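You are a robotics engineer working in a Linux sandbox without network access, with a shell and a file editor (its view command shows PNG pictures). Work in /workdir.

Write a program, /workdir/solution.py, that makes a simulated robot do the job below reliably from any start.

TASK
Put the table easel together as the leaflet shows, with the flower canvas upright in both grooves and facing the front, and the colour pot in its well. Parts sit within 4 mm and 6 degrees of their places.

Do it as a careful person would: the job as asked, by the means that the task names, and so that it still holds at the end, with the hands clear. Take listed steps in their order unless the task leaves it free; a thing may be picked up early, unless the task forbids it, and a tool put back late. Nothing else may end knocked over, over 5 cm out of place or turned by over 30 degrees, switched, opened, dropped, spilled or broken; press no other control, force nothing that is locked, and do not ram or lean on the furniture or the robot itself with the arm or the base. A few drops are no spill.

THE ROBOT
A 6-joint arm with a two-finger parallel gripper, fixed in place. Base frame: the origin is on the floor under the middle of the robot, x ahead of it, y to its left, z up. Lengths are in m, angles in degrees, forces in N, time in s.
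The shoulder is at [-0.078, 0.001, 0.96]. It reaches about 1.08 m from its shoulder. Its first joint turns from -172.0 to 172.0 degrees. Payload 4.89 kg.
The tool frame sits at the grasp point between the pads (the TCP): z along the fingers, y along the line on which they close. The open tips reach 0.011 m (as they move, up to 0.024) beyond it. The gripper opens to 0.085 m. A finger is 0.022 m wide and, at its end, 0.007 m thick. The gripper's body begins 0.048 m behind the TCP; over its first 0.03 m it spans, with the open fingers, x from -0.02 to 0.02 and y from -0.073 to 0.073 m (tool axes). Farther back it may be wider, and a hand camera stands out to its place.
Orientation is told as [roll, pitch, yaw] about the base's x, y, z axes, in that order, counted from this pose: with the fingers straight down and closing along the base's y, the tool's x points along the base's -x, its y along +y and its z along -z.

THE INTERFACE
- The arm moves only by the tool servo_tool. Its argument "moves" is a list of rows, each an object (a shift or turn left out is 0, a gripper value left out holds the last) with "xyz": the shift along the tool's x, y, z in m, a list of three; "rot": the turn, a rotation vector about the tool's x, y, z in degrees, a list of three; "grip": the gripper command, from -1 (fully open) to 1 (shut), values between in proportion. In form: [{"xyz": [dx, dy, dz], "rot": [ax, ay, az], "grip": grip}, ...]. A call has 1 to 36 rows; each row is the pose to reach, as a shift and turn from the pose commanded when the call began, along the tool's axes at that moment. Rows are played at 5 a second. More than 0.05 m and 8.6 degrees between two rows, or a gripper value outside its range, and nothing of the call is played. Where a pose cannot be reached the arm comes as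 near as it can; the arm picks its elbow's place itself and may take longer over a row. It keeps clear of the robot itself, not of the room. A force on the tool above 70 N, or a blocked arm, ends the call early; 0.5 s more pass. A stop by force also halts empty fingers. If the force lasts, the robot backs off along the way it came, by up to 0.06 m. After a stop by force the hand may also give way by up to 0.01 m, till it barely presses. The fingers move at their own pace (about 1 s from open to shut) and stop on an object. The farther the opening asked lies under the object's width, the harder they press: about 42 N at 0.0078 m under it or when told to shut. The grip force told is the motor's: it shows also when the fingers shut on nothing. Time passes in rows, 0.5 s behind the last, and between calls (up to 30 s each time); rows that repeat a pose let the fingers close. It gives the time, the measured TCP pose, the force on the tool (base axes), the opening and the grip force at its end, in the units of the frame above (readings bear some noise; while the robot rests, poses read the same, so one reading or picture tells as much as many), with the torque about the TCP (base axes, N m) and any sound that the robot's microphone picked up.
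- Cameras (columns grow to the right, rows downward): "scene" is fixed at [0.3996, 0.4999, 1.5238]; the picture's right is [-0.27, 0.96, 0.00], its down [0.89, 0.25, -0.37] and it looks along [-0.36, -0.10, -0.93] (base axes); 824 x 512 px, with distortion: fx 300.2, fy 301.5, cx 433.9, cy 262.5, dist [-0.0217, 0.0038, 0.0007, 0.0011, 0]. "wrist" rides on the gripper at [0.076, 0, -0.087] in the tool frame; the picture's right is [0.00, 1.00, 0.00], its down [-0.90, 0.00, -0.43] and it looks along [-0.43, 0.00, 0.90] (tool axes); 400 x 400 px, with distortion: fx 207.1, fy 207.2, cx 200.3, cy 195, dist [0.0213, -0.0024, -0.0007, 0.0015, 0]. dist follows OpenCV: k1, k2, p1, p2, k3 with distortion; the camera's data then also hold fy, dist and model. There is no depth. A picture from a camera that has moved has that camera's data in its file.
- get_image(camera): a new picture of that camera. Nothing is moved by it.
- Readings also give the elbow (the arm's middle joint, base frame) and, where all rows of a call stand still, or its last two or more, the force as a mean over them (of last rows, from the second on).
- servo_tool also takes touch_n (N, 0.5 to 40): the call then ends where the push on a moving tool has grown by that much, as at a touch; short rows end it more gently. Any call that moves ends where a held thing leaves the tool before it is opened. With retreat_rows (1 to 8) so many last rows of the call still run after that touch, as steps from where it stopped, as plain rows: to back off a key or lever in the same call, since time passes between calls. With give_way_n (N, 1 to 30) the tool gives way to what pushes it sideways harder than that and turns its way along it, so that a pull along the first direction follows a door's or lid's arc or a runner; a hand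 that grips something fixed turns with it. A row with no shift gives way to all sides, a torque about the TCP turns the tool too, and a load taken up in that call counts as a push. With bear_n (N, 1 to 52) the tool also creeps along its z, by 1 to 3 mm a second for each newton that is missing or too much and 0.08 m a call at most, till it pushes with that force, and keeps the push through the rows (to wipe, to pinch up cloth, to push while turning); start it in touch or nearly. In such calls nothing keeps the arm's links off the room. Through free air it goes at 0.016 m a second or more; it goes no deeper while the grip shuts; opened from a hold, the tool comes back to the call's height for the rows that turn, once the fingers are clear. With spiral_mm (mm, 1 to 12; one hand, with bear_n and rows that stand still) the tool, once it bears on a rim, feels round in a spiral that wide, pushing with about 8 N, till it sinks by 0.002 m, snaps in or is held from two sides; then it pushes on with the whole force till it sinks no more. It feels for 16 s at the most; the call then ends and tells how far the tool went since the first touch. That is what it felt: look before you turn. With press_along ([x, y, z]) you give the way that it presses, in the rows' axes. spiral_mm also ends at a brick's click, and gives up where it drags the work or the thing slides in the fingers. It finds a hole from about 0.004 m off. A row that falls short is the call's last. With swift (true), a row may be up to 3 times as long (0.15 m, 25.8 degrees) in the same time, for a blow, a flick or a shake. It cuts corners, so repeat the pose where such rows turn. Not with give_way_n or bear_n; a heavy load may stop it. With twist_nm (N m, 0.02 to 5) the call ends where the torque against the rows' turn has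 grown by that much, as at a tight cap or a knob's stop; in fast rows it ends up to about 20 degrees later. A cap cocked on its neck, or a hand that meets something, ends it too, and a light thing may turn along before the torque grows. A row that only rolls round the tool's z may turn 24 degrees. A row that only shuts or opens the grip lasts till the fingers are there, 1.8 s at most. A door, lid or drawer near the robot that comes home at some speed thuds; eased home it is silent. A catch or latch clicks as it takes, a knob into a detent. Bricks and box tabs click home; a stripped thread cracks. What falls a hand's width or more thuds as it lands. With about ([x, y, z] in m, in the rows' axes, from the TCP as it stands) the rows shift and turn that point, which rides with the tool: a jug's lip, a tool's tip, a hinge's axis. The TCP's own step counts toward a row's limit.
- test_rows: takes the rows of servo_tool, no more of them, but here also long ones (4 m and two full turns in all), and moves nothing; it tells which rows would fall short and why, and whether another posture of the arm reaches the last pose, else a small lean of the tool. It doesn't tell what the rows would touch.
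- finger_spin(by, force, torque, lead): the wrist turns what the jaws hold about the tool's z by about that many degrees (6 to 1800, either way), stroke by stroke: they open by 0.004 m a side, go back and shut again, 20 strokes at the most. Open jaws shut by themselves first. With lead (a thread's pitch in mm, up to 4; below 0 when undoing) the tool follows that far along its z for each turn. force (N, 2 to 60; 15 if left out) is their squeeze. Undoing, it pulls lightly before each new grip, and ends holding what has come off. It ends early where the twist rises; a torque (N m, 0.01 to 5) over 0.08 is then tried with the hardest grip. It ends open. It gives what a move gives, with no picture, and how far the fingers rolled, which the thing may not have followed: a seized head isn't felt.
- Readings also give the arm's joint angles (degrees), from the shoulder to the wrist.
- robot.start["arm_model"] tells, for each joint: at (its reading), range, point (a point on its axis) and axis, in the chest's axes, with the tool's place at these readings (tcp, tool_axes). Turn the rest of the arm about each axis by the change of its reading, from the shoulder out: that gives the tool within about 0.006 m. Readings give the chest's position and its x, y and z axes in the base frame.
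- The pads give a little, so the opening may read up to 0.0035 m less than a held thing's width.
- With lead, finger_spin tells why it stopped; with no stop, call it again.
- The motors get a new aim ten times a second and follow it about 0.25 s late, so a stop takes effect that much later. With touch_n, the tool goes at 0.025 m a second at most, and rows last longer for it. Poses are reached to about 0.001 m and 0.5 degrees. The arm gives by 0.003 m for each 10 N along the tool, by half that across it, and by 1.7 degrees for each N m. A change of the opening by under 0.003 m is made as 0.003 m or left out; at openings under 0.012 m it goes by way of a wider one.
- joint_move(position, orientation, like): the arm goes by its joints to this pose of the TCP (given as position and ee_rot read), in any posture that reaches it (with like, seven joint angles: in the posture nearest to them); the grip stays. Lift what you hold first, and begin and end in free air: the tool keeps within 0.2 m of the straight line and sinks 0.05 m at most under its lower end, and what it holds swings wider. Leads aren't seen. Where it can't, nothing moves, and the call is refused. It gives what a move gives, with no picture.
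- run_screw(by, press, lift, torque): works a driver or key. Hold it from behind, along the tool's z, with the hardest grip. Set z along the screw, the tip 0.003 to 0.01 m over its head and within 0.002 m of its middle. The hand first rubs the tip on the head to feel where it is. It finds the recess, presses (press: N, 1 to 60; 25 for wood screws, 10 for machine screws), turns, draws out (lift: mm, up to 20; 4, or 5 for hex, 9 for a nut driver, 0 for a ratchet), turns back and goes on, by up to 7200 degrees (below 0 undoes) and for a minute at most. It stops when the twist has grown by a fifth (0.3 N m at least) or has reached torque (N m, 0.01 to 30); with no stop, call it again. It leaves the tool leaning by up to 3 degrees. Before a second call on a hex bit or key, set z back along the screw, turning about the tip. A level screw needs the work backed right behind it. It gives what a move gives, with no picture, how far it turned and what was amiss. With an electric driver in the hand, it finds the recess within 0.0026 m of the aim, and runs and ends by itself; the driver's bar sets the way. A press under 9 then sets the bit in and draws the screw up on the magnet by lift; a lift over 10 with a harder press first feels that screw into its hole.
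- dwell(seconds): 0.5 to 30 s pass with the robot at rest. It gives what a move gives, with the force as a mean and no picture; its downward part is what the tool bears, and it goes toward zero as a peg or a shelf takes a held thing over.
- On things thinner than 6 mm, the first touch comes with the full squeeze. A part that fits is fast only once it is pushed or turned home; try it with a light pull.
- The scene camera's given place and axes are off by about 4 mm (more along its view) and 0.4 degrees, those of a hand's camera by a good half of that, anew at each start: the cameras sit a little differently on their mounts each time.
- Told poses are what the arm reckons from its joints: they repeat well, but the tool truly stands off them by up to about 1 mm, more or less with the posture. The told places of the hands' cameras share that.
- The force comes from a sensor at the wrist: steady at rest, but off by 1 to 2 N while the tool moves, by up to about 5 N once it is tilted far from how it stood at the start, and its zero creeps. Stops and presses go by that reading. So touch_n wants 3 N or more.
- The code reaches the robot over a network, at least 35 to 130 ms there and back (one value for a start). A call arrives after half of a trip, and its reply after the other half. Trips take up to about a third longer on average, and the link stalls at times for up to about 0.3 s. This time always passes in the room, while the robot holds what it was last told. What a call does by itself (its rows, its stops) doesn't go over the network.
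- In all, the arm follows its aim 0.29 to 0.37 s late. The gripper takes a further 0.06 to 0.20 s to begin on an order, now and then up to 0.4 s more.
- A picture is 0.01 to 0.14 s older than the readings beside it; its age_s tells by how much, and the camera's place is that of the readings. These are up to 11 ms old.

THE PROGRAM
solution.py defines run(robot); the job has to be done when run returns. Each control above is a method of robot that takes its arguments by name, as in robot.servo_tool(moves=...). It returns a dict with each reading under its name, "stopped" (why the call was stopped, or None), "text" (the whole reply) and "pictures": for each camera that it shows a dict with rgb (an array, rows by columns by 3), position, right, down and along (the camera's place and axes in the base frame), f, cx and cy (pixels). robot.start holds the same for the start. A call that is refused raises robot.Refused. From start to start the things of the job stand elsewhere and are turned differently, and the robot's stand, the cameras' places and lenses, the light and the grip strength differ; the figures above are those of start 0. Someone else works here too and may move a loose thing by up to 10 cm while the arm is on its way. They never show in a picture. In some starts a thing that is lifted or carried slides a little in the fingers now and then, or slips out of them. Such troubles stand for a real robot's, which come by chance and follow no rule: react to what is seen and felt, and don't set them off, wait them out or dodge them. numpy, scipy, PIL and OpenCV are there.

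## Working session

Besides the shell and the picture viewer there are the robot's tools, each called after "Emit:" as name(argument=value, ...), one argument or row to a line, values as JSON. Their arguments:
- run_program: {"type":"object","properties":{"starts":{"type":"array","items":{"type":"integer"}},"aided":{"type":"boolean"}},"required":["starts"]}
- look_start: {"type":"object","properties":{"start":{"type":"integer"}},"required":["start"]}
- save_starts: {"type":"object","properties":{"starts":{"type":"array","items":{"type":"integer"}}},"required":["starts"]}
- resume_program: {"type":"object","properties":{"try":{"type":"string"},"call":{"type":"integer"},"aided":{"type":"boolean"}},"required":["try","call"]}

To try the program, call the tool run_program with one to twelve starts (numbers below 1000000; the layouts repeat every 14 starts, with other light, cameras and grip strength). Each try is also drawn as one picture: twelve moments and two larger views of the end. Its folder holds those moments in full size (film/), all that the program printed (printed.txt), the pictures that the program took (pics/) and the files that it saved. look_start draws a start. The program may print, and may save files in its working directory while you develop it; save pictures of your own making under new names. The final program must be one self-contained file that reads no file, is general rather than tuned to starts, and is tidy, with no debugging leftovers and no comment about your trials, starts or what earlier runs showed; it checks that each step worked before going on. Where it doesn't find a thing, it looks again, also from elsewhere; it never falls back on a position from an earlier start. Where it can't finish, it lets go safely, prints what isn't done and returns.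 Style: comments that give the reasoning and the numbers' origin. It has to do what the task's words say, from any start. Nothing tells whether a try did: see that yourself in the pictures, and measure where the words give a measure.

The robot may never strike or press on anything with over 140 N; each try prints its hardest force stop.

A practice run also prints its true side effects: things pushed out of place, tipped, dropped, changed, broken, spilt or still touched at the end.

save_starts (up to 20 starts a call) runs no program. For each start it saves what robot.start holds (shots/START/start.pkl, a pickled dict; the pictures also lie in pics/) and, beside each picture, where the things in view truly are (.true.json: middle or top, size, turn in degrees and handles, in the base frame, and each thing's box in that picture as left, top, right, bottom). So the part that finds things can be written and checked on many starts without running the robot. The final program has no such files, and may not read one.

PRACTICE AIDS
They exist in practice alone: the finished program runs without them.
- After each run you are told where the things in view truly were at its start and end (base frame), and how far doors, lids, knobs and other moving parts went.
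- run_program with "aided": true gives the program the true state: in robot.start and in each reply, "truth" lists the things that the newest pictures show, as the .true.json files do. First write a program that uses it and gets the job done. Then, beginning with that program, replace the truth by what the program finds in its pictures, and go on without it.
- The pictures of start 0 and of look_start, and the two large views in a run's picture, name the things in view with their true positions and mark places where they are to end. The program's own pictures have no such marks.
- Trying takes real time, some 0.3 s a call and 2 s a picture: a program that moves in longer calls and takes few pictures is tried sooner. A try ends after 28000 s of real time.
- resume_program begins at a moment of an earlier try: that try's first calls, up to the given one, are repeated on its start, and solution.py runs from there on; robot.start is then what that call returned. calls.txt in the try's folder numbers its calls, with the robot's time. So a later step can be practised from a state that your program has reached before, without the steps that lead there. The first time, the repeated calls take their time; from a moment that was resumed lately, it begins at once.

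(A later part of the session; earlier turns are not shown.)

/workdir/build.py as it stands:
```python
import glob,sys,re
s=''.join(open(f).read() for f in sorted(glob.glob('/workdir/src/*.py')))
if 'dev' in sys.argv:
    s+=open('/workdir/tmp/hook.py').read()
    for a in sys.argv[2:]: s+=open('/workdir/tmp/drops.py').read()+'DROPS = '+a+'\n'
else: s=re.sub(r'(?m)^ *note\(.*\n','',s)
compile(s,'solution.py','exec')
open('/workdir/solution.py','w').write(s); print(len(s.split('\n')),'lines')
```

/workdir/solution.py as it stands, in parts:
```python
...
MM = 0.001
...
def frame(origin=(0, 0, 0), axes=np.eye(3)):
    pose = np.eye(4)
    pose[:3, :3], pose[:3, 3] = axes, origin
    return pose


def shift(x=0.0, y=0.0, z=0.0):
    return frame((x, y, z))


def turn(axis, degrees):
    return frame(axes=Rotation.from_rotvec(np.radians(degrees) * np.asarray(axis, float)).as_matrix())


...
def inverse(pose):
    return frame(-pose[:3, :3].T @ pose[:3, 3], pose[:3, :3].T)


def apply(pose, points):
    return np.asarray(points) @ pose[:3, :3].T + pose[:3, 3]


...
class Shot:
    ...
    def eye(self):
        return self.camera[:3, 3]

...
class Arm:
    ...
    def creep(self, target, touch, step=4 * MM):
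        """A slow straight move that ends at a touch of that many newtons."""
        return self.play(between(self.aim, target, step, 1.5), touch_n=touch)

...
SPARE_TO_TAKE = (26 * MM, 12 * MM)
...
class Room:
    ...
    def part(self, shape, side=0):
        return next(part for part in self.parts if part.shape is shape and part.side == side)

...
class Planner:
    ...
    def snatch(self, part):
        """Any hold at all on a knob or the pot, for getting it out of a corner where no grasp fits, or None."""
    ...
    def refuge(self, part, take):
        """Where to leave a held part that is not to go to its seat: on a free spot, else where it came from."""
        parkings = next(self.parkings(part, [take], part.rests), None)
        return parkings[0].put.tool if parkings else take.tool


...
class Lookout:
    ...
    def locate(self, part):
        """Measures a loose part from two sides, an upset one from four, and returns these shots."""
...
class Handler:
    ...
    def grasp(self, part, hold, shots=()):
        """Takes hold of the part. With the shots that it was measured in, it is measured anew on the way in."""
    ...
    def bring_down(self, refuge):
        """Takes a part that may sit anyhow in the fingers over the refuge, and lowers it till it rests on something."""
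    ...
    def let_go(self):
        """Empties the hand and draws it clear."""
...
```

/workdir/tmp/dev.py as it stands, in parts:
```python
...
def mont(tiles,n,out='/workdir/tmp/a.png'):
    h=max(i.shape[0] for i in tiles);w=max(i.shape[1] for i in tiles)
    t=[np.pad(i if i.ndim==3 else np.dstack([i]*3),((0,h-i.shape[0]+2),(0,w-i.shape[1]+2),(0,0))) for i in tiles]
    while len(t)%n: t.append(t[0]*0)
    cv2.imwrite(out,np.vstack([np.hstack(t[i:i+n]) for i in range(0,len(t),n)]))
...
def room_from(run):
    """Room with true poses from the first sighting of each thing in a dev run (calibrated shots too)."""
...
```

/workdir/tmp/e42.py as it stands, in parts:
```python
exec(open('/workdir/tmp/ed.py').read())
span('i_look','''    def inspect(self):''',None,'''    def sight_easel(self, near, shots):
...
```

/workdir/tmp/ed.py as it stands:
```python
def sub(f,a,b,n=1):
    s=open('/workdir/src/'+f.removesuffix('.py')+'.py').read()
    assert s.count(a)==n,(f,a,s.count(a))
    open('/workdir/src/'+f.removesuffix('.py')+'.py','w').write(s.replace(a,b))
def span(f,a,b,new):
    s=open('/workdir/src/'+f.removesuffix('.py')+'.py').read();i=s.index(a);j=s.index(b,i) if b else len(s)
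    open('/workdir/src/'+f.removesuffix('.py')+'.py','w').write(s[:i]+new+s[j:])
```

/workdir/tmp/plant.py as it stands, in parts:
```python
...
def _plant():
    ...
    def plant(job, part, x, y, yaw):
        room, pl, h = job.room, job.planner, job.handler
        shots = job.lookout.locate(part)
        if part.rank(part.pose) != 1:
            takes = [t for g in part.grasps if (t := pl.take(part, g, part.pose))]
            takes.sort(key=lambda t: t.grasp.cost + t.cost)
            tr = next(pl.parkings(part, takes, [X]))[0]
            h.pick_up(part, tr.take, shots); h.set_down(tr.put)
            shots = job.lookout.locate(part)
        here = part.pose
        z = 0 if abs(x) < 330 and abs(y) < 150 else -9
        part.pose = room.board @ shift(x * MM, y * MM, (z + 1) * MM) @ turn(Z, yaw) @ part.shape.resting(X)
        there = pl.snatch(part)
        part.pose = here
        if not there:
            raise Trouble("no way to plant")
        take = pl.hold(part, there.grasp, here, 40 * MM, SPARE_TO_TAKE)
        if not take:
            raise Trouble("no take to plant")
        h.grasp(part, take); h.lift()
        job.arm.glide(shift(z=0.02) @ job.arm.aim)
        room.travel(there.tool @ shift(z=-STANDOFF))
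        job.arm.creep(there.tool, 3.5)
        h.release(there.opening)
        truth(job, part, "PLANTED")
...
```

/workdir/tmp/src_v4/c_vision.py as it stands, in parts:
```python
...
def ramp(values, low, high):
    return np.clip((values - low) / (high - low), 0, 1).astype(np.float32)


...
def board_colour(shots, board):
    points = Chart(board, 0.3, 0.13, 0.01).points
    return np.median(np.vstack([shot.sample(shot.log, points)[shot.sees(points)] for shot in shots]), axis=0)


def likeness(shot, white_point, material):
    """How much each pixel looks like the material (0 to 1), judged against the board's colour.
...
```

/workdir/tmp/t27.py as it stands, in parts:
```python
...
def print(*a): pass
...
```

```bash
cd /workdir && cat src/h_find.py
```

```text
# ----------------------------------------------------------------------------
# Finding parts in pictures
# ----------------------------------------------------------------------------

Sighting = collections.namedtuple("Sighting", "score pose")
CONVINCING = 0.4  # for the share of the edges that show, times the share of the outline with the right colour
NEARBY = 0.14     # someone may move a thing by 0.1 m


class Finder:
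    def __init__(self, room, white_point):
        self.room, self.white_point = room, white_point

    def colour(self, part, shot):
        if part.material not in shot.masks:
            shot.masks[part.material] = likeness(shot, self.white_point, part.material)
        return shot.masks[part.material]

    def showing(self, part, pose, shots, share=0.25):
        """Those shots in which the part would show at this pose."""
        points, others = apply(pose, part.shape.core), self.room.things(part)
        return [shot for shot in shots if shot.sees(points, others).mean() > share]

    def judge(self, part, guess, shots, doubt, pivot=None, in_front=False):
        """Fits the part near the guess, and scores how well its edges and its colour agree."""
        # The ledge covers most of the foot.
        shots = shots if in_front else self.showing(part, guess, shots, 0.1 if part.shape is FOOT else 0.25)
        others = [] if in_front else self.room.things(part)
        if not shots:
            return Sighting(0.0, guess)
        pose, agreement = fit(part.shape, guess, shots, doubt, others, pivot)
        points = apply(pose, part.coloured)
        fills = [shot.sample(self.colour(part, shot), points[None])[0][seen].mean() if seen.any() else 0
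                 for shot in shots for seen in [shot.sees(points, others)]]
        note("judge", part.name, np.array(agreement) * 100, np.array(fills) * 100, err(part.shape, pose))
        # The foot's top is so like the board in colour that only its edges tell.
        # A part on the easel may look bleached, from one side or under a lamp; very good edges make up for that.
        fill = 0.8 if part.shape is FOOT else max(np.mean(fills), 0.3) if part.seated else min(fills)
        return Sighting(np.mean(agreement) * fill, pose)

    def lay(self, part, rough):
        """The part at rest on the board or the table, near this rough pose, and how far off that may be."""
        shape, board = part.shape, self.room.board
        up, middle = rough[2, :3], apply(rough, shape.middle)
        axes = [Z, -Z, unit(up * [1, 1, 0])] if part.round else [X, Y, Z, -X, -Y, -Z]
        swing = Rotation.align_vectors([Z], [rough[:3, :3] @ max(axes, key=lambda axis: axis @ up)])[0]
        pose = frame(middle, swing.as_matrix() @ rough[:3, :3]) @ frame(-shape.middle)
        pose = shift(z=board[2, 3] - apply(pose, shape.corners)[:, 2].min()) @ pose
        share = (BOARD.distance(apply(inverse(board) @ pose, shape.core) * [1, 1, 0] - 4 * MM * Z) < 0).mean()
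        if 0 < share < 0.7:  # astride the board's edge it may slope, by as much as an earlier fit has found
            return rough if swing.magnitude() > np.radians(2) else shift(z=-3 * MM) @ pose, spread((5, 5, 3), (4, 4, 6))
        tilt = 1.2 if shape is POST else 0.3  # the posts are loose in their stand
        return shift(z=0 if share else BOARD.boxes[0, 2, 0]) @ pose, spread((5, 5, 0.7), (tilt, tilt, 6))

    def confirm(self, part, rough, shots):
        """Fits the part near a rough pose: at rest on the floor or, if it is upset, also leaning on something."""
        guess, doubt = self.lay(part, rough)
        sightings = [self.judge(part, guess, shots, doubt)]
        if part.upset:
            leaning = self.judge(part, rough, shots, spread(3, 3))
            # A free fit always hugs the edges a little better, without being the truer for it.
            sightings.append(leaning._replace(score=leaning.score - 0.05))
        score, pose = max(sightings, key=lambda sighting: sighting.score)
        if part.shape is POST and pose[2, 2] < -0.5:
            pose = pose @ END_FOR_END
        sunk = max(0, -self.room.floor_gap(apply(pose, part.shape.corners)))
        return Sighting(score, shift(z=sunk) @ pose)

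    def centre_lengthwise(self, part, sighting, shots):
        """The best of the sighting and its like further along the part: long edges agree all the same when it is off."""
        if part.shape not in (LEDGE, BAR) or sighting.score > 0.85:
            return sighting
        shifted = [self.confirm(part, sighting.pose @ shift(x * MM), shots) for x in (-30, -20, -10, 10, 20, 30)]
        return max([sighting] + shifted, key=lambda other: other.score)

    def homes(self, part):
        """The places that the board is laid out to give the part, which are worth a look first."""
        places = {CANVAS: [CANVAS_STAND_ON_BOARD], POST: [POST_STAND_ON_BOARD @ shift(x * MM) for x in (35, -35)]}
        return [self.room.board @ place for place in places.get(part.shape, [])]

    def level_guesses(self, part, shots, centre, half_x, half_y):
        """Poses at which the part's footprint, standing or lying as it was laid out, matches its colour."""
        board, others = self.room.board, self.room.things(part)
        for up in part.rests[:2 if part.round else 1]:
            rest = part.shape.resting(up)
            height = apply(rest, part.shape.corners)[:, 2].max()
            level = max(height / 2, height - 15 * MM)
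            chart = Chart(frame(centre * [1, 1, 0] + (board[2, 3] + level - 3 * MM) * Z, board[:3, :3]),
                          half_x, half_y, 2.5 * MM)
            values, count = chart.paint(shots, lambda shot: self.colour(part, shot), others)

            def footprint(points):
                return np.any([part.shape.distance(apply(inverse(rest), points + z * Z)) < 0
                               for z in np.linspace(2 * MM, height - 2 * MM, 3)], axis=0)

            yaws = [0] if up is Z and part.round else range(0, 360, 6 if part.shape.radius > 0.05 else 30)
            score, yaw = chart.match(values, (count > 0) & self.room.over_table(chart.points), footprint,
                                     part.shape.radius, 10 * MM, yaws)
            for value, place in chart.peaks(score, yaw, 2, 0.02):
                if value > 0.2:
                    yield from (place @ turn(Z, flip) @ rest for flip in ((0,) if up is Z else (0, 180)))

    def find_foot(self, around, shots):
        """The best sighting of the foot near a pose. It is sought by its edges, as it is nearly the board's colour."""
        chart, fields = Chart(around, NEARBY, NEARBY, 4 * MM), [edge_field(shot) for shot in shots]
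        offsets, yaws = (chart.points - around[:3, 3]).reshape(-1, 1, 3), np.arange(-36, 37, 3)

        def merit(pose, shot, field):
            points, tangents = (column[::6] for column in FOOT.edges(apply(inverse(pose), shot.eye)))
            run = shot.project(apply(pose, points + MM * tangents)) - shot.project(apply(pose, points))
            twice = 2 * np.arctan2(run[:, 1], run[:, 0])
            return (shot.sample(field, apply(pose, points) + offsets) * np.c_[np.cos(twice), np.sin(twice)]).mean((1, 2))

        merits = np.array([sum(merit(around @ turn(Z, yaw), *view) for view in zip(shots, fields)) for yaw in yaws])
        merits = merits.reshape(-1, *chart.points.shape[:2])
        peaks = chart.peaks(merits.max(0), yaws[merits.argmax(0)], 4, 10 * MM)
        return max((self.confirm(self.room.foot, guess, shots) for _, guess in peaks), key=lambda seen: seen.score)

    def unexplained(self, part, shot):
        """The part's colour in the shot, toned down where a known part of the same material accounts for it."""
        known = np.zeros(shot.rgb.shape[:2], np.uint8)
        for other in [self.room.foot] + self.room.parts:
            if other is not part and other.material == part.material and other.pose is not None:
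                for hull in other.shape.hulls:
                    pixels = shot.project(apply(other.pose, hull)).clip(-1e4, 1e4)
                    cv2.fillConvexPoly(known, cv2.convexHull(pixels.round().astype(np.int32)), 1)
        return self.colour(part, shot) * np.where(ndimage.maximum_filter(known, 5), np.float32(0.4), 1)

    def carve(self, part, shots, layers):
        """How well each point, in layers of a grid, has the part's colour in all the shots that see it."""
        others, masks = self.room.things(part), [self.unexplained(part, shot) for shot in shots]
        for points in layers:
            seen = np.array([shot.sees(points, others) for shot in shots])
            colours = np.array([shot.sample(mask, points) for shot, mask in zip(shots, masks)])
            # Fewer than two views tell little either way.
            belief = np.where(seen, colours, 1).min(0) * np.array([0.15, 0.3, 1])[seen.sum(0).clip(0, 2)]
            yield belief * self.room.over_table(points)

    def free_guesses(self, part, shots, centre, half_x, half_y):
        """Poses of any attitude in which the part fills space that has its colour from all sides."""
        board, shape, cell = self.room.board, part.shape, max(3 * MM, half_x / 120)
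        chart = Chart(frame(centre * [1, 1, 0] + (board[2, 3] - 7 * MM) * Z, board[:3, :3]), half_x, half_y, cell)
        volume = np.array(list(self.carve(part, shots, (chart.points + z * Z for z in np.arange(0, 0.2, cell))))).T
        volume = ndimage.gaussian_filter(volume, 0.7) + ndimage.gaussian_filter(volume, 2.5)
        random, points, count = np.random.default_rng(0), (part.coloured[:100] - shape.middle) / cell, 1200

        def merit(middles, turns):
            cells = middles[:, None] + points @ turns.as_matrix().transpose(0, 2, 1)
            return ndimage.map_coordinates(volume, cells.transpose(2, 0, 1), order=1).mean(1)

        # A swarm of poses starts where the colour is, and each climbs by ever smaller random steps.
        odds = volume.ravel().astype(float) ** 6 + 1e-12
        middles = np.c_[np.unravel_index(random.choice(volume.size, count, p=odds / odds.sum()), volume.shape)] * 1.0
        turns = Rotation.random(count, random_state=0)
        merits = merit(middles, turns)
        for step in np.geomspace(0.4, 0.02, 80):
            moved = middles + random.normal(size=(count, 3)) * step * shape.radius / cell / 2
            turned = Rotation.from_rotvec(random.normal(size=(count, 3)) * step) * turns
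            trials = merit(moved, turned)
            better = trials > merits
            middles[better], turns[better], merits[better] = moved[better], turned[better], trials[better]
        # Colour alone does not tell which side is up, so all the unlike poses go on to be judged by their edges.
        kept = []
        for k in np.argsort(-merits)[:count // 2]:
            axes = turns[k].as_matrix()
            marks = np.r_[middles[k] * cell / (15 * MM), 2.2 * axes[:, 2], 2.2 * axes[:, 1] * (not part.round)]
            if len(kept) < 24 and merits[k] > 0.5 and all(np.linalg.norm(marks - other) > 1 for other in kept):
                kept.append(marks)
                yield chart.pose @ frame(chart.local[0, 0] + middles[k] * cell, axes) @ frame(-shape.middle)

    def sift(self, part, guesses, shots):
        """The likeliest few of these guesses at a fallen part, or of their look-alikes turned over."""
        middle, size = frame(part.shape.middle), np.ptp(part.shape.corners, axis=0)
        doubt = spread(4, np.where(size > 0.6 * size.max(), 12, 3))  # the turn about a long axis is the least sure
        for keep, turns in ((3, [0]), (4, [0, 90, 180, 270])):
            pivots = [guess @ middle @ turn(X, degrees) for guess in guesses for degrees in turns]
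            sightings = [self.judge(part, pivot @ inverse(middle), shots, doubt, pivot) for pivot in pivots]
            guesses = [sighting.pose for sighting in sorted(sightings, key=lambda sighting: -sighting.score)[:keep]]
        return guesses

    def search(self, part, shots, *stretch):
        """The convincing sightings of the part in a stretch of the table (centre, half x, half y), the best first."""
        found = [self.confirm(part, home, shots) for home in self.homes(part)]
        if not any(sighting.score > CONVINCING for sighting in found):
            found += [self.confirm(part, guess, shots) for guess in self.level_guesses(part, shots, *stretch)]
        if part.upset:
            guesses = [self.room.place(part), *self.free_guesses(part, shots, *stretch)]
            found += [self.confirm(part, guess, shots) for guess in self.sift(part, guesses, shots)]
        return sorted((s for s in found if s.score > CONVINCING), key=lambda sighting: -sighting.score)

    def painted(self, pose, shots):
        """The share of the canvas's front that is brightly coloured, were it at this pose; 0 if unseen."""
        face = Chart(pose @ shift(0, -6 * MM, 45 * MM) @ turn(X, 90), 50 * MM, 35 * MM, 2 * MM)
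        shares = []
        for shot in shots:
            seen = shot.sees(face.points, self.room.things(self.room.part(CANVAS)))
            if seen.mean() > 0.4 and angle(shot.eye - face.pose[:3, 3], face.pose[:3, 2]) < 72:
                colours = shot.sample(shot.log, face.points)[seen]
                tints = colours - colours.mean(1, keepdims=True)
                shares.append((np.linalg.norm(tints - np.median(tints, axis=0), axis=1) > 0.1).mean())
        return max(shares, default=0.0)
```

View /workdir/tmp/a.png

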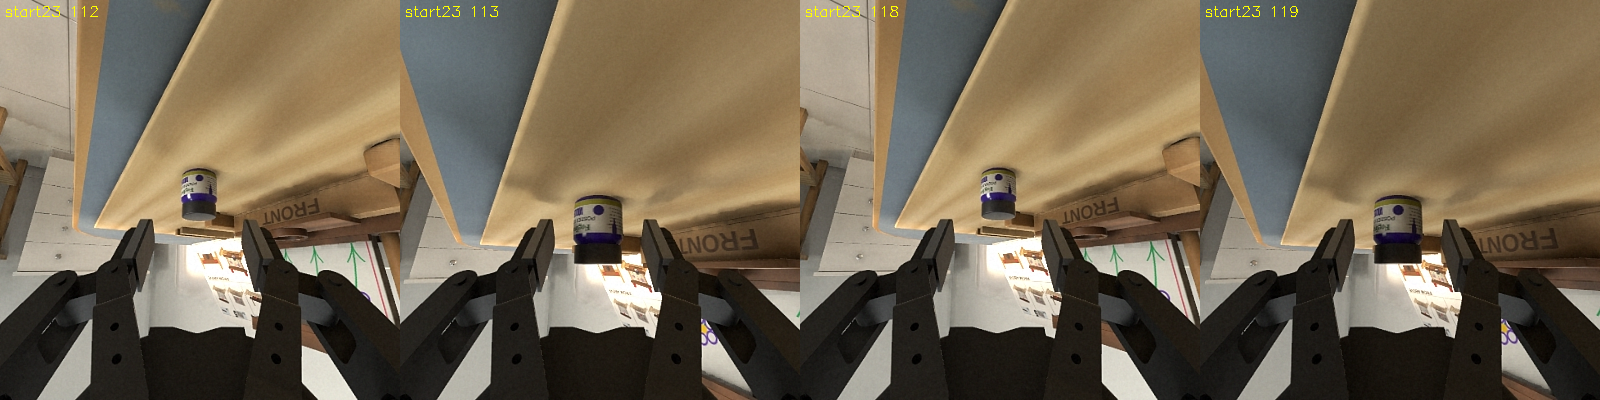

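```bash
cd /workdir && cat src/c_vision.py; cat > tmp/t45.py <<'E'
exec(open('tmp/dev.py').read())
arm,room,S=room_from('030_start23')
w=board_colour(S[2:5],room.board);print(w)
for n,boxes in ((113,[(246,260,180,215),(236,243,182,212)]),(112,[(206,212,186,212),(213,218,190,210)])):
    s=S[n-1]
    for r0,r1,c0,c1 in boxes:
        print(n,s.rgb[r0:r1,c0:c1].reshape(-1,3).mean(0),(s.log[r0:r1,c0:c1]-w).reshape(-1,3).mean(0),likeness(s,w,'pot')[r0:r1,c0:c1].mean())
E
python3 tmp/t45.py
```

```text
# ----------------------------------------------------------------------------
# Pictures
# ----------------------------------------------------------------------------

def camera_frame(picture):
    axes = np.array([picture["right"], picture["down"], picture["along"]]).T
    return frame(picture["position"], Rotation.from_matrix(axes).as_matrix())


class Shot:
    """A picture freed of its lens distortion, with the place it was taken from."""

    def __init__(self, picture, camera, tool=None, gap=None):
        self.camera, self.tool, self.gap = camera, tool, gap
        self.focal = np.array([picture["f"], picture.get("fy", picture["f"])])
        self.centre = np.array([picture["cx"], picture["cy"]])
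        self.size = np.array(picture["rgb"].shape[1::-1])
        matrix = np.array([[self.focal[0], 0, self.centre[0]], [0, self.focal[1], self.centre[1]], [0, 0, 1]])
        maps = cv2.initUndistortRectifyMap(matrix, np.array(picture.get("dist", np.zeros(5))), None, matrix,
                                           tuple(self.size), cv2.CV_32FC1)
        self.rgb = cv2.remap(np.asarray(picture["rgb"], np.float32), *maps, cv2.INTER_CUBIC,
                             borderMode=cv2.BORDER_REPLICATE).clip(0, 255)
        # In logarithms, brightness and colour cast are mere offsets.
        self.log = np.log(cv2.GaussianBlur(self.rgb, (0, 0), 0.7) + 6)
        self.masks = {}  # material: its likeness in each pixel, once worked out

    @property
    def eye(self):
        return self.camera[:3, 3]

    def project(self, points):
        local = apply(inverse(self.camera), points)
        return local[..., :2] / np.maximum(local[..., 2:], 1e-4) * self.focal + self.centre

    def sees(self, points, others=(), border=5):
        """Which points lie in the picture, hidden neither by the hand nor by the other (shape, pose)s."""
        pixels = self.project(points)
        seen = ((pixels > border) & (pixels < self.size - 1 - border)).all(-1)
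        covers = [(shape, pose, -0.7 * MM) for shape, pose in others]
        if self.tool is not None:
            covers.append((hand(self.gap)[0], self.tool, 1 * MM))
        for shape, pose, margin in covers:
            back = inverse(pose)
            seen[seen] = ~shape.hides(apply(back, points[seen]), apply(back, self.eye), margin)
        return seen

    def sample(self, image, points):
        pixels = self.project(points).clip(-1, 1e4).astype(np.float32)
        return cv2.remap(image, pixels[..., 0], pixels[..., 1], cv2.INTER_LINEAR, borderMode=cv2.BORDER_REPLICATE)


def ramp(values, low, high):
    return np.clip((values - low) / (high - low), 0, 1).astype(np.float32)


def warmth(shot):
    """Red over blue: about 0.7 higher on the pine board than on the grey table or the floor."""
    warm = shot.log[..., 0] - shot.log[..., 2]
    return ramp(warm - np.percentile(warm[shot.log[..., 1] > np.log(60)], 25), 0.15, 0.5)


def board_colour(shots, board):
    points = Chart(board, 0.3, 0.13, 0.01).points
    return np.median(np.vstack([shot.sample(shot.log, points)[shot.sees(points)] for shot in shots]), axis=0)


def likeness(shot, white_point, material):
    """How much each pixel looks like the material (0 to 1), judged against the board's colour.

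    Typical (red, blue, light) from hand-camera pictures: board (0, 0, 0), table (-0.25, 0.37, -0.2),
    beech (0.13, -0.13, -0.45), walnut (0.15, 0.03, -0.7), knob (0.95, 0.3, -1.1),
    pot lid (-0.16, 0.32, -0.8), canvas (-0.09, 0.22, -0.15).
    """
    colour = shot.log - white_point
    light = colour[..., 1]
    red, blue = colour[..., 0] - light, colour[..., 2] - light
    scarlet = ramp(red, 0.4, 0.65)
    off_line = red + 0.62 * blue  # the board, the table and their blends all have this near 0
    if material == "red":
        return scarlet
    if material == "walnut":
        return ramp(off_line, 0.06, 0.12) * ramp(blue, 0.34, 0.24) * ramp(light, -0.15, -0.4) * (1 - scarlet)
    if material == "beech":
        return ramp(blue, -0.02, -0.08) * ramp(off_line, 0.16, 0.1)
    if material == "pot":
        return ramp(blue, 0.1, 0.22) * ramp(red, -0.24, -0.2) * ramp(light, -0.2, -0.5) * (1 - scarlet)
    # Where a lamp has driven the picture's red to its limit, the canvas looks less red than it is.
    reddish = np.maximum(ramp(red, -0.23, -0.18), ramp(shot.rgb[..., 0], 225, 245))
    return ramp(blue, 0.06, 0.14) * reddish * ramp(light, -0.9, -0.6)


def edge_field(shot):
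    """The picture's edges as vectors at twice their angle, so that edges of one direction add up and clutter cancels."""
    grey = shot.rgb.mean(2)
    down, right = np.gradient(grey) / (grey + 60)
    twice, clearness = 2 * np.arctan2(right, -down), np.pad(ramp(np.hypot(down, right), 0.015, 0.06)[5:-5, 5:-5], 5)
    return cv2.GaussianBlur(np.dstack([clearness * np.cos(twice), clearness * np.sin(twice)]), (0, 0), 2)


# ----------------------------------------------------------------------------
# Coarse search: pictures are laid flat on a level plane and matched with footprints
# ----------------------------------------------------------------------------

class Chart:
    """A level grid of square cells round the origin of a frame."""

    def __init__(self, pose, half_x, half_y, cell):
        self.pose, self.cell = pose, cell
        xs, ys = (np.arange(-round(half / cell), round(half / cell) + 1) * cell for half in (half_x, half_y))
        self.local = np.stack([*np.meshgrid(xs, ys), np.zeros((len(ys), len(xs)))], -1)
        self.points = apply(pose, self.local)

    def paint(self, shots, feature, others=()):
        """The feature's mean over the shots in each cell, and the number of shots that see the cell."""
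        total, count = np.zeros((2, *self.points.shape[:2]), np.float32)
        for shot in shots:
            seen = shot.sees(self.points, others)
            total += seen * shot.sample(feature(shot), self.points)
            count += seen
        return total / np.maximum(count, 1), count

    def match(self, values, known, footprint, radius, band, yaws):
        """The best score in each cell, and its yaw: how much more of the feature lies on the
        footprint than in a band round it. Unseen cells count for half a miss."""
        stamp = Chart(np.eye(4), radius + band, radius + band, self.cell).local
        best, best_yaw = np.full(values.shape, -np.inf), np.zeros(values.shape)
        signed = np.where(known, values - 0.5, 0).astype(np.float32)
        for yaw in yaws:
            inside = footprint(apply(turn(Z, -yaw), stamp))
            around = ~inside & (ndimage.distance_transform_edt(~inside) * self.cell <= band)
            kernel = inside / inside.sum() - around / around.sum()
            score = cv2.filter2D(signed, -1, kernel.astype(np.float32), borderType=cv2.BORDER_CONSTANT)
            best_yaw[score > best] = yaw
            best = np.maximum(best, score)
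        return best, best_yaw

    def peaks(self, score, yaw, count, spacing):
        """The highest local maxima as (score, pose)."""
        top = np.argwhere(score == ndimage.maximum_filter(score, 2 * round(spacing / self.cell) + 1))
        top = sorted(map(tuple, top), key=lambda cell: -score[cell])[:count]
        return [(score[cell], self.pose @ frame(self.local[cell]) @ turn(Z, yaw[cell])) for cell in top]


def guess_board(shots):
    """The likeliest place of the work board within the arm's reach, as (score, pose)."""
    chart = Chart(shift(z=USUAL_BOARD_HEIGHT), 1.2, 1.2, 0.01)
    values, count = chart.paint(shots, warmth)
    score, yaw = chart.match(values, count > 0, lambda points: BOARD.distance(points - 4 * MM * Z) < 0,
                             BOARD.radius, 0.025, range(0, 180, 3))
    score, pose = chart.peaks(score, yaw, 1, 0.1)[0]
    # The board is laid out for whoever stands in front of it.
    return score, pose if pose[:2, 1] @ pose[:2, 3] > 0 else pose @ turn(Z, 180)
[5.083 4.906 4.563]
113 [28.229 23.369 17.628] [-1.558 -1.533 -1.405] 0.35124773
113 [21.688  9.976 45.926] [-1.781 -2.179 -0.644] 0.7670224
112 [45.558 41.872 36.763] [-1.157 -1.061 -0.845] 0.73613894
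112 [93.24 90.39 85.2 ] [-0.504 -0.359 -0.073] 0.4497508
```

```bash
cd /workdir && python3 - <<'E'
exec(open('/workdir/tmp/ed.py').read())
sub('c_vision','''    if material == "pot":
        return ramp(blue, 0.1, 0.22) * ramp(red, -0.24, -0.2) * ramp(light, -0.2, -0.5) * (1 - scarlet)
''','''    if material == "pot":  # the lid's side is nearly black, and takes on the tint of the board that lights it
        bluish = ramp(blue, 0.1, 0.22) * ramp(red, -0.24, -0.2) * ramp(light, -0.2, -0.5) * (1 - scarlet)
        return np.maximum(bluish, ramp(light, -1.1, -1.4) * ramp(red, 0.1, 0.04))
''')
E
cat > tmp/t45.py <<'E'
exec(open('tmp/dev.py').read())
tiles=[]
for run,ns in (('030_start23',(3,4,113)),('028_start230',(4,5,89)),('028_start247',(4,5,101)),('028_start212',(4,5,8))):
    arm,room,S=room_from(run)
    w=board_colour(S[2:5],room.board)
    for n in ns:
        s=S[n-1];m=likeness(s,w,'pot')
        tiles.append(np.hstack([s.rgb[...,::-1].astype(np.uint8),np.dstack([(m*255).astype(np.uint8)]*3)])[:320:1][::1,::1])
tiles=[cv2.resize(t,None,fx=.65,fy=.65,interpolation=cv2.INTER_AREA) for t in tiles]
mont(tiles,3)
E
python3 tmp/t45.py
```

```text
(no output)
```

View /workdir/tmp/a.png

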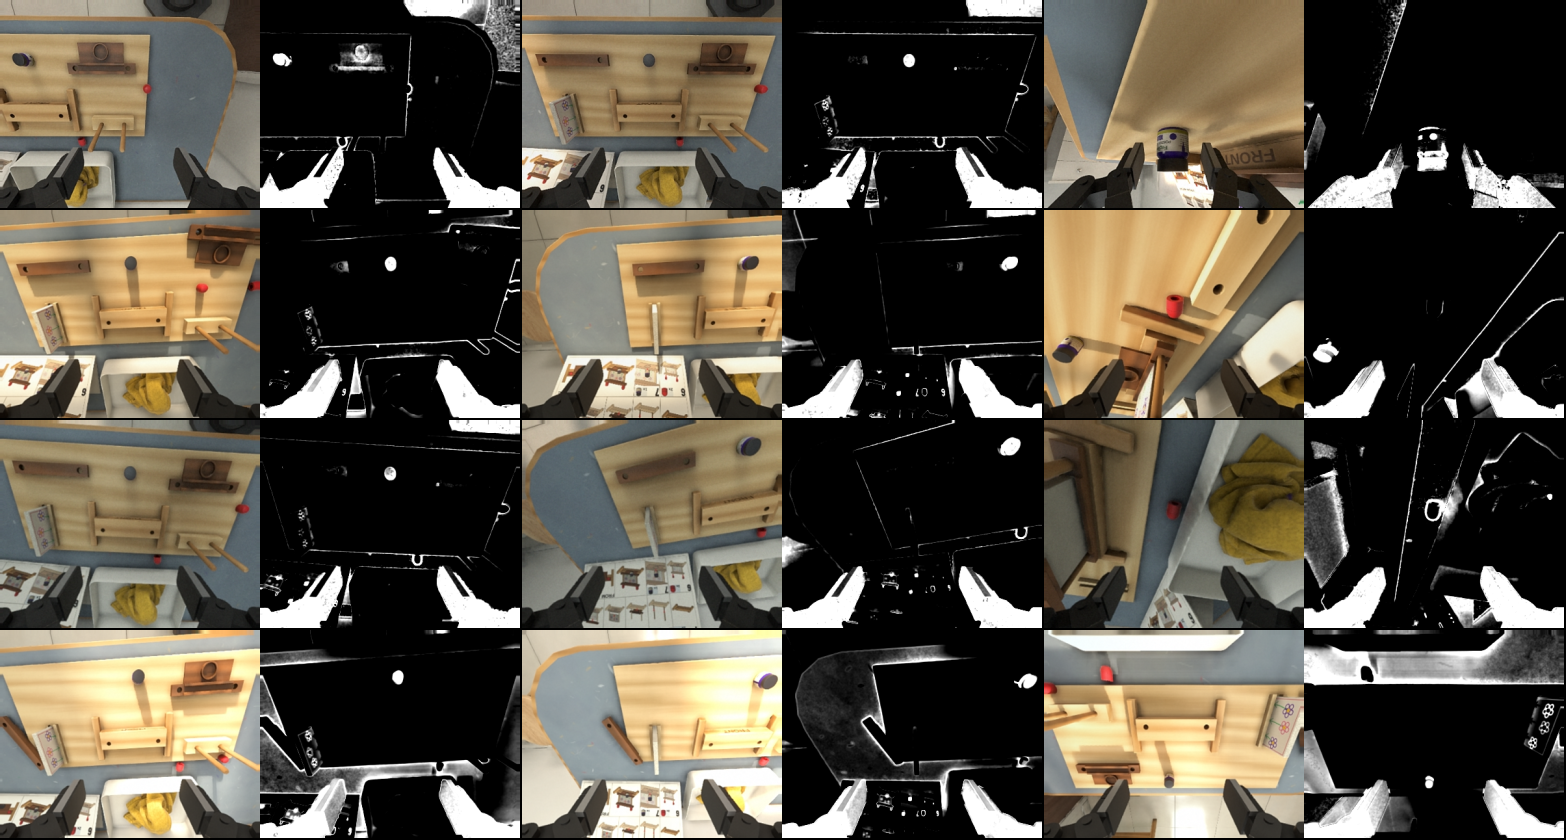

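```bash
cd /workdir && python3 - <<'E'
s=open('tmp/plant.py').read()
s=s.replace('''        here = part.pose
''','''        at = apply(inverse(room.board), apply(part.pose, part.shape.middle))
        if abs(at[0]) > 0.28 or at[1] > 0:
            hold = pl.snatch(part)
            h.grasp(part, hold); h.bring_down(pl.refuge(part, hold)); h.let_go()
            job.lookout.locate(part)
        here = part.pose
''').replace('(z + 1) * MM','z * MM').replace('''        take = pl.hold(part, there.grasp, here, 40 * MM, SPARE_TO_TAKE)
''','''        take = pl.hold(part, there.grasp, shift(z=1 * MM) @ here, 40 * MM, SPARE_TO_TAKE, symmetries=[e @ s for s in part.symmetries for e in (np.eye(4), frame(part.shape.middle) @ turn(X, 180) @ frame(-part.shape.middle))])
''').replace('job.arm.creep(there.tool, 3.5)','job.arm.creep(shift(z=-1 * MM) @ there.tool, 3.5)')
open('tmp/plant.py','w').write(s)
E
python3 build.py dev && cat tmp/plant.py >> solution.py && echo 'PLANTS = {"left knob": [(-28,196,0),(-151,200,10),(40,192,40),(-139,54,110),(-138,95,90),(-135,20,45)], "colour pot": [(-137,30,90),(20,-25,30)]}' >> solution.py && python3 -c "compile(open('solution.py').read(),'s','exec')"
```

```text
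2104 lines
```

Emit:
run_program(
  starts=[20,23],
  aided=true,
)

```text
start 20: the program ran to its end; ended at 1749 s after 631 calls; force stops 0; side effects: none; picture: runs/031_start20/film.png
truly, at the start (base frame, m): easel post middle [0.305, 0.577, 0.834], turned 0.0 degrees; post knob middle [0.144, 0.469, 0.752], turned 100.0 degrees; easel post middle [0.235, 0.577, 0.834], turned 0.0 degrees; post knob middle [0.3, 0.467, 0.763], turned -169.0 degrees; easel ledge middle [0.263, 0.372, 0.759], turned 173.0 degrees; flower canvas middle [0.735, 0.552, 0.794], turned -90.0 degrees; clamp bar middle [0.695, 0.397, 0.759], turned 0.0 degrees; sealed colour pot middle [0.495, 0.397, 0.769], turned 0.0 degrees
truly, at the end (base frame, m): easel post middle [0.567, 0.547, 0.84], turned -15.0 degrees; post knob middle [0.423, 0.547, 0.925], turned -119.0 degrees; easel post middle [0.423, 0.547, 0.84], turned -15.0 degrees; post knob middle [0.567, 0.546, 0.925], turned 161.0 degrees; easel ledge middle [0.495, 0.523, 0.795], turned 0.0 degrees; flower canvas middle [0.495, 0.547, 0.844], turned 0.0 degrees; clamp bar middle [0.496, 0.547, 0.893], turned 0.0 degrees; sealed colour pot middle [0.496, 0.506, 0.81], turned 82.0 degrees; easel foot middle [0.495, 0.54, 0.767], turned 0.0 degrees; easel work board middle [0.495, 0.487, 0.759], turned 0.0 degrees; painting shirt middle [0.436, 0.835, 0.776], its own corners (two of the hem, then the upper outer ends) [[0.44, 0.756, 0.745], [0.432, 0.828, 0.745], [0.534, 0.884, 0.745], [0.359, 0.78, 0.745]], the middle of its top edge [0.459, 0.919, 0.749], 21% lying open; washing tub middle [0.445, 0.832, 0.782], turned 0.0 degrees
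truly, parts that move: white kit box right back ear turns from 90 (shut) to 0 (open) degrees: 0 at the start, 0 to 0 on the way, 0 at the end; white kit box right lid wing turns from 90 (shut) to 0 (open) degrees: 0 at the start, 0 to 0 on the way, 0 at the end; white kit box right side turns from 90 (shut) to 0 (open) degrees: 0 at the start, 0 to 0 on the way, 0 at the end; white kit box right front ear turns from 90 (shut) to 0 (open) degrees: -0 at the start, -0 to -0 on the way, -0 at the end; white kit box back wall turns from 90 (shut) to 0 (open) degrees: -0 at the start, -0 to -0 on the way, -0 at the end; white kit box front wall turns from 90 (shut) to 0 (open) degrees: -0 at the start, -0 to -0 on the way, -0 at the end; white kit box lid turns from 90 (shut) to 0 (open) degrees: 0 at the start, 0 to 0 on the way, 0 at the end
The easel is together.

start 23: the program ran to its end; ended at 1868 s after 650 calls; force stops 0; side effects: none; picture: runs/031_start23/film.png
truly, at the start (base frame, m): easel post middle [0.405, 0.627, 0.834], turned 0.0 degrees; post knob middle [0.267, 0.521, 0.763], turned -18.0 degrees; easel post middle [0.335, 0.627, 0.834], turned 0.0 degrees; post knob middle [0.487, 0.708, 0.752], turned 7.0 degrees; easel ledge middle [0.395, 0.443, 0.759], turned 0.0 degrees; flower canvas middle [0.835, 0.602, 0.794], turned -90.0 degrees; clamp bar middle [0.795, 0.447, 0.759], turned 0.0 degrees; sealed colour pot middle [0.595, 0.447, 0.769], turned 0.0 degrees; easel work board middle [0.595, 0.537, 0.759], turned 0.0 degrees; easel foot middle [0.595, 0.589, 0.767], turned 0.0 degrees
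truly, at the end (base frame, m): easel post middle [0.667, 0.597, 0.84], turned 0.0 degrees; post knob middle [0.668, 0.596, 0.925], turned -18.0 degrees; easel post middle [0.523, 0.597, 0.84], turned -15.0 degrees; post knob middle [0.523, 0.597, 0.925], turned 63.0 degrees; easel ledge middle [0.595, 0.572, 0.795], turned 0.0 degrees; flower canvas middle [0.595, 0.596, 0.844], turned 0.0 degrees; clamp bar middle [0.596, 0.597, 0.893], turned 0.0 degrees; sealed colour pot middle [0.595, 0.556, 0.81], turned 14.0 degrees; easel foot middle [0.595, 0.589, 0.767], turned 0.0 degrees; easel work board middle [0.595, 0.537, 0.759], turned 0.0 degrees; painting shirt middle [0.536, 0.885, 0.776], its own corners (two of the hem, then the upper outer ends) [[0.54, 0.806, 0.745], [0.532, 0.878, 0.745], [0.634, 0.934, 0.745], [0.459, 0.83, 0.745]], the middle of its top edge [0.559, 0.969, 0.749], 21% lying open; washing tub middle [0.545, 0.882, 0.782], turned 0.0 degrees
The easel is together.
```

```bash
cd /workdir && for r in 031_start20 031_start23; do echo "## $r"; grep -E "=====|^direct|^stopover|^snatch|!!|SLID|PLANT|FETCH|SHUT" runs/$r/trace.txt | awk '/knob -1/{f=1} f' | sed -E 's/([0-9]\.[0-9]{4})[0-9]+/\1/g' | cut -c1-150; done
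```

```text
## 031_start20
===== mount left knob -1
PLANT (-28, 196, 0)
PLANTED post knob [-29.3 196.8   4.1] tilt 90 yaw 90.0
snatch 4.6957 0.0 0.0271 0.0391 0 at [468.8 682.7 752.9] tilt 88.0 yaw -91.4 ERR [ 1.8 -0.3  0.9] true tilt 90 yaw 90.0
SHUT 0.028
FETCHED post knob [-199.2   -8.3   13.2] tilt 90 yaw 60.0
PLANT (-151, 200, 10)
PLANTED post knob [-152.3  196.7    4.2] tilt 90 yaw 90.0
snatch 0.4166 14.9999 0.0268 0.0388 0 at [346.3 682.1 751.8] tilt 90.0 yaw 80.3 ERR [ 2.3 -0.9 -0.2] true tilt 90 yaw 90.0
SHUT 0.028
FETCHED post knob [-200.2   -9.3   13.2] tilt 90 yaw 58.0
PLANT (40, 192, 40)
PLANTED post knob [ 38.7 192.8   4. ] tilt 90 yaw 136.0
snatch 1.6121 0.0 0.0350 0.0470 0 at [536.  679.  751.1] tilt 90.0 yaw -44.2 ERR [ 1.  -0.  -0.9] true tilt 90 yaw 136.0
SHUT 0.0325
FETCHED post knob [-40.2 -42.2  13. ] tilt 90 yaw 145.0
PLANT (-139, 54, 110)
PLANTED post knob [-147.2   53.7   13.2] tilt 90 yaw 1.0
snatch 0.4487 0.0 0.0345 0.0465 0 at [350.3 538.9 760.5] tilt 89.9 yaw -136.5 ERR [ 1.3 -1.1 -0.5] true tilt 90 yaw 1.0
SHUT 0.0325
FETCHED post knob [-199.2  -50.3   13.2] tilt 90 yaw -92.0
PLANT (-138, 95, 90)
PLANTED post knob [-140.2   95.7   13.2] tilt 90 yaw -179.0
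snatch 0.8099 0.0 0.0263 0.0383 0 at [357.3 581.9 760.2] tilt 90.0 yaw 0.3 ERR [ 1.3 -0.1 -0.8] true tilt 90 yaw -179.0
SHUT 0.0275
FETCHED post knob [-201.2   -9.3   13.2] tilt 90 yaw 60.0
PLANT (-135, 20, 45)
PLANTED post knob [-144.2   19.7   13.2] tilt 90 yaw -91.0
snatch 0.0970 0.0 0.0239 0.0359 0 at [351.8 505.5 760.2] tilt 90.0 yaw 168.1 ERR [-0.2 -0.5 -0.8] true tilt 90 yaw -91.0
SHUT 0.0235
FETCHED post knob [-200.1  -89.3   13.2] tilt 90 yaw -59.0
direct 13.2542 46.9663 45.2706
===== mount colour pot 0
PLANT (-137, 30, 90)
hold SLID 0.43 px still 0.59 [ 0.9 -0.   0.1  0.2 -0.3 -0. ]
PLANTED sealed colour pot [-139.2   29.7   17.2] tilt 90 yaw -180.0
snatch 0.4763 14.9999 0.0393 0.0513 0 at [358.1 516.  763.4] tilt 90.0 yaw 0.8 ERR [ 1.1  0.  -1.6] true tilt 90 yaw -180.0
SHUT 0.0395
FETCHED sealed colour pot [-202.1  -90.3   17.2] tilt 90 yaw -151.0
PLANT (20, -25, 30)
PLANTED sealed colour pot [ 19.8 -27.2  17. ] tilt 90 yaw -65.0
snatch 0.2527 0.0 0.0478 0.0598 0 at [516.5 458.3 763.7] tilt 89.9 yaw -65.2 ERR [ 0.5 -0.7 -1.3] true tilt 90 yaw -65.0
SHUT 0.0465
FETCHED sealed colour pot [-51.1 -91.2  17.1] tilt 90 yaw 60.0
direct 11.7032 44.9021 45.2891
!! The easel is together.
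## 031_start23
===== mount left knob -1
PLANT (-28, 196, 0)
PLANTED post knob [-28.3 196.1   3.3] tilt 90 yaw -90.0
snatch 16.1610 14.9999 0.0264 0.0384 0 at [566.7 734.  752. ] tilt 90.0 yaw -89.6 ERR [-0.3  1.  -0. ] true tilt 90 yaw -90.0
SHUT 0.028
FETCHED post knob [-200.2   -9.    12.4] tilt 90 yaw 59.0
PLANT (-151, 200, 10)
PLANTED post knob [-151.3  199.     3.4] tilt 90 yaw 89.0
snatch 0.4283 15.0000 0.0264 0.0384 0 at [444.6 735.3 751.8] tilt 90.0 yaw 89.6 ERR [ 0.6 -0.7 -0.2] true tilt 90 yaw 89.0
SHUT 0.028
FETCHED post knob [-252.2  -13.    12.4] tilt 90 yaw 60.0
PLANT (40, 192, 40)
PLANTED post knob [ 35.7 195.1   3.3] tilt 90 yaw -50.0
snatch 6.5551 11.9999 0.0350 0.0470 -12 at [631.8 733.1 751.5] tilt 90.0 yaw -45.6 ERR [ 0.8  1.1 -0.5] true tilt 90 yaw -50.0
SHUT 0.0323
FETCHED post knob [-52.2 -50.9  12.3] tilt 90 yaw 63.0
PLANT (-139, 54, 110)
PLANTED post knob [-145.2   54.    12.3] tilt 90 yaw 4.0
snatch 0.5088 0.0 0.0349 0.0469 0 at [450.6 590.2 760.9] tilt 90.0 yaw 4.9 ERR [ 0.6 -0.8 -0.1] true tilt 90 yaw 4.0
SHUT 0.0323
FETCHED post knob [-249.2  -50.    12.4] tilt 90 yaw -92.0
PLANT (-138, 95, 90)
PLANTED post knob [-137.2   96.    12.4] tilt 90 yaw -1.0
snatch 0.9631 15.0000 0.0265 0.0385 0 at [458.5 631.6 761.2] tilt 90.0 yaw 0.7 ERR [ 0.5 -1.4  0.2] true tilt 90 yaw -1.0
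SHUT 0.0276
FETCHED post knob [-201.2  -50.    12.3] tilt 90 yaw -149.0
PLANT (-135, 20, 45)
PLANTED post knob [-136.2   24.    12.3] tilt 90 yaw -46.0
snatch 0.4560 15.0000 0.0348 0.0468 0 at [458.5 559.9 760.9] tilt 90.0 yaw 133.6 ERR [-0.5 -1.1 -0.1] true tilt 90 yaw -46.0
SHUT 0.0321
FETCHED post knob [-202.1  -89.    12.3] tilt 90 yaw 1.0
direct 10.3166 45.0886 45.1733
===== mount colour pot 0
PLANT (-137, 30, 90)
PLANTED sealed colour pot [-140.2   30.    16.3] tilt 90 yaw -180.0
snatch 0.8154 15.0000 0.0391 0.0511 0 at [454.9 567.3 764.8] tilt 89.9 yaw 2.7 ERR [-0.1  0.3 -0.2] true tilt 90 yaw -180.0
SHUT 0.0396
FETCHED sealed colour pot [-197.1  -88.    16.3] tilt 90 yaw -150.0
PLANT (20, -25, 30)
PLANTED sealed colour pot [ 20.8 -27.9  16.2] tilt 90 yaw -60.0
snatch 0.1816 0.0 0.0485 0.0605 0 at [615.9 509.1 764.8] tilt 89.9 yaw -60.6 ERR [-0.1  0.1 -0.2] true tilt 90 yaw -60.0
SHUT 0.0468
FETCHED sealed colour pot [-97.1 -84.   16.3] tilt 90 yaw -120.0
direct 11.2016 44.7982 45.1832
!! The easel is together.
```

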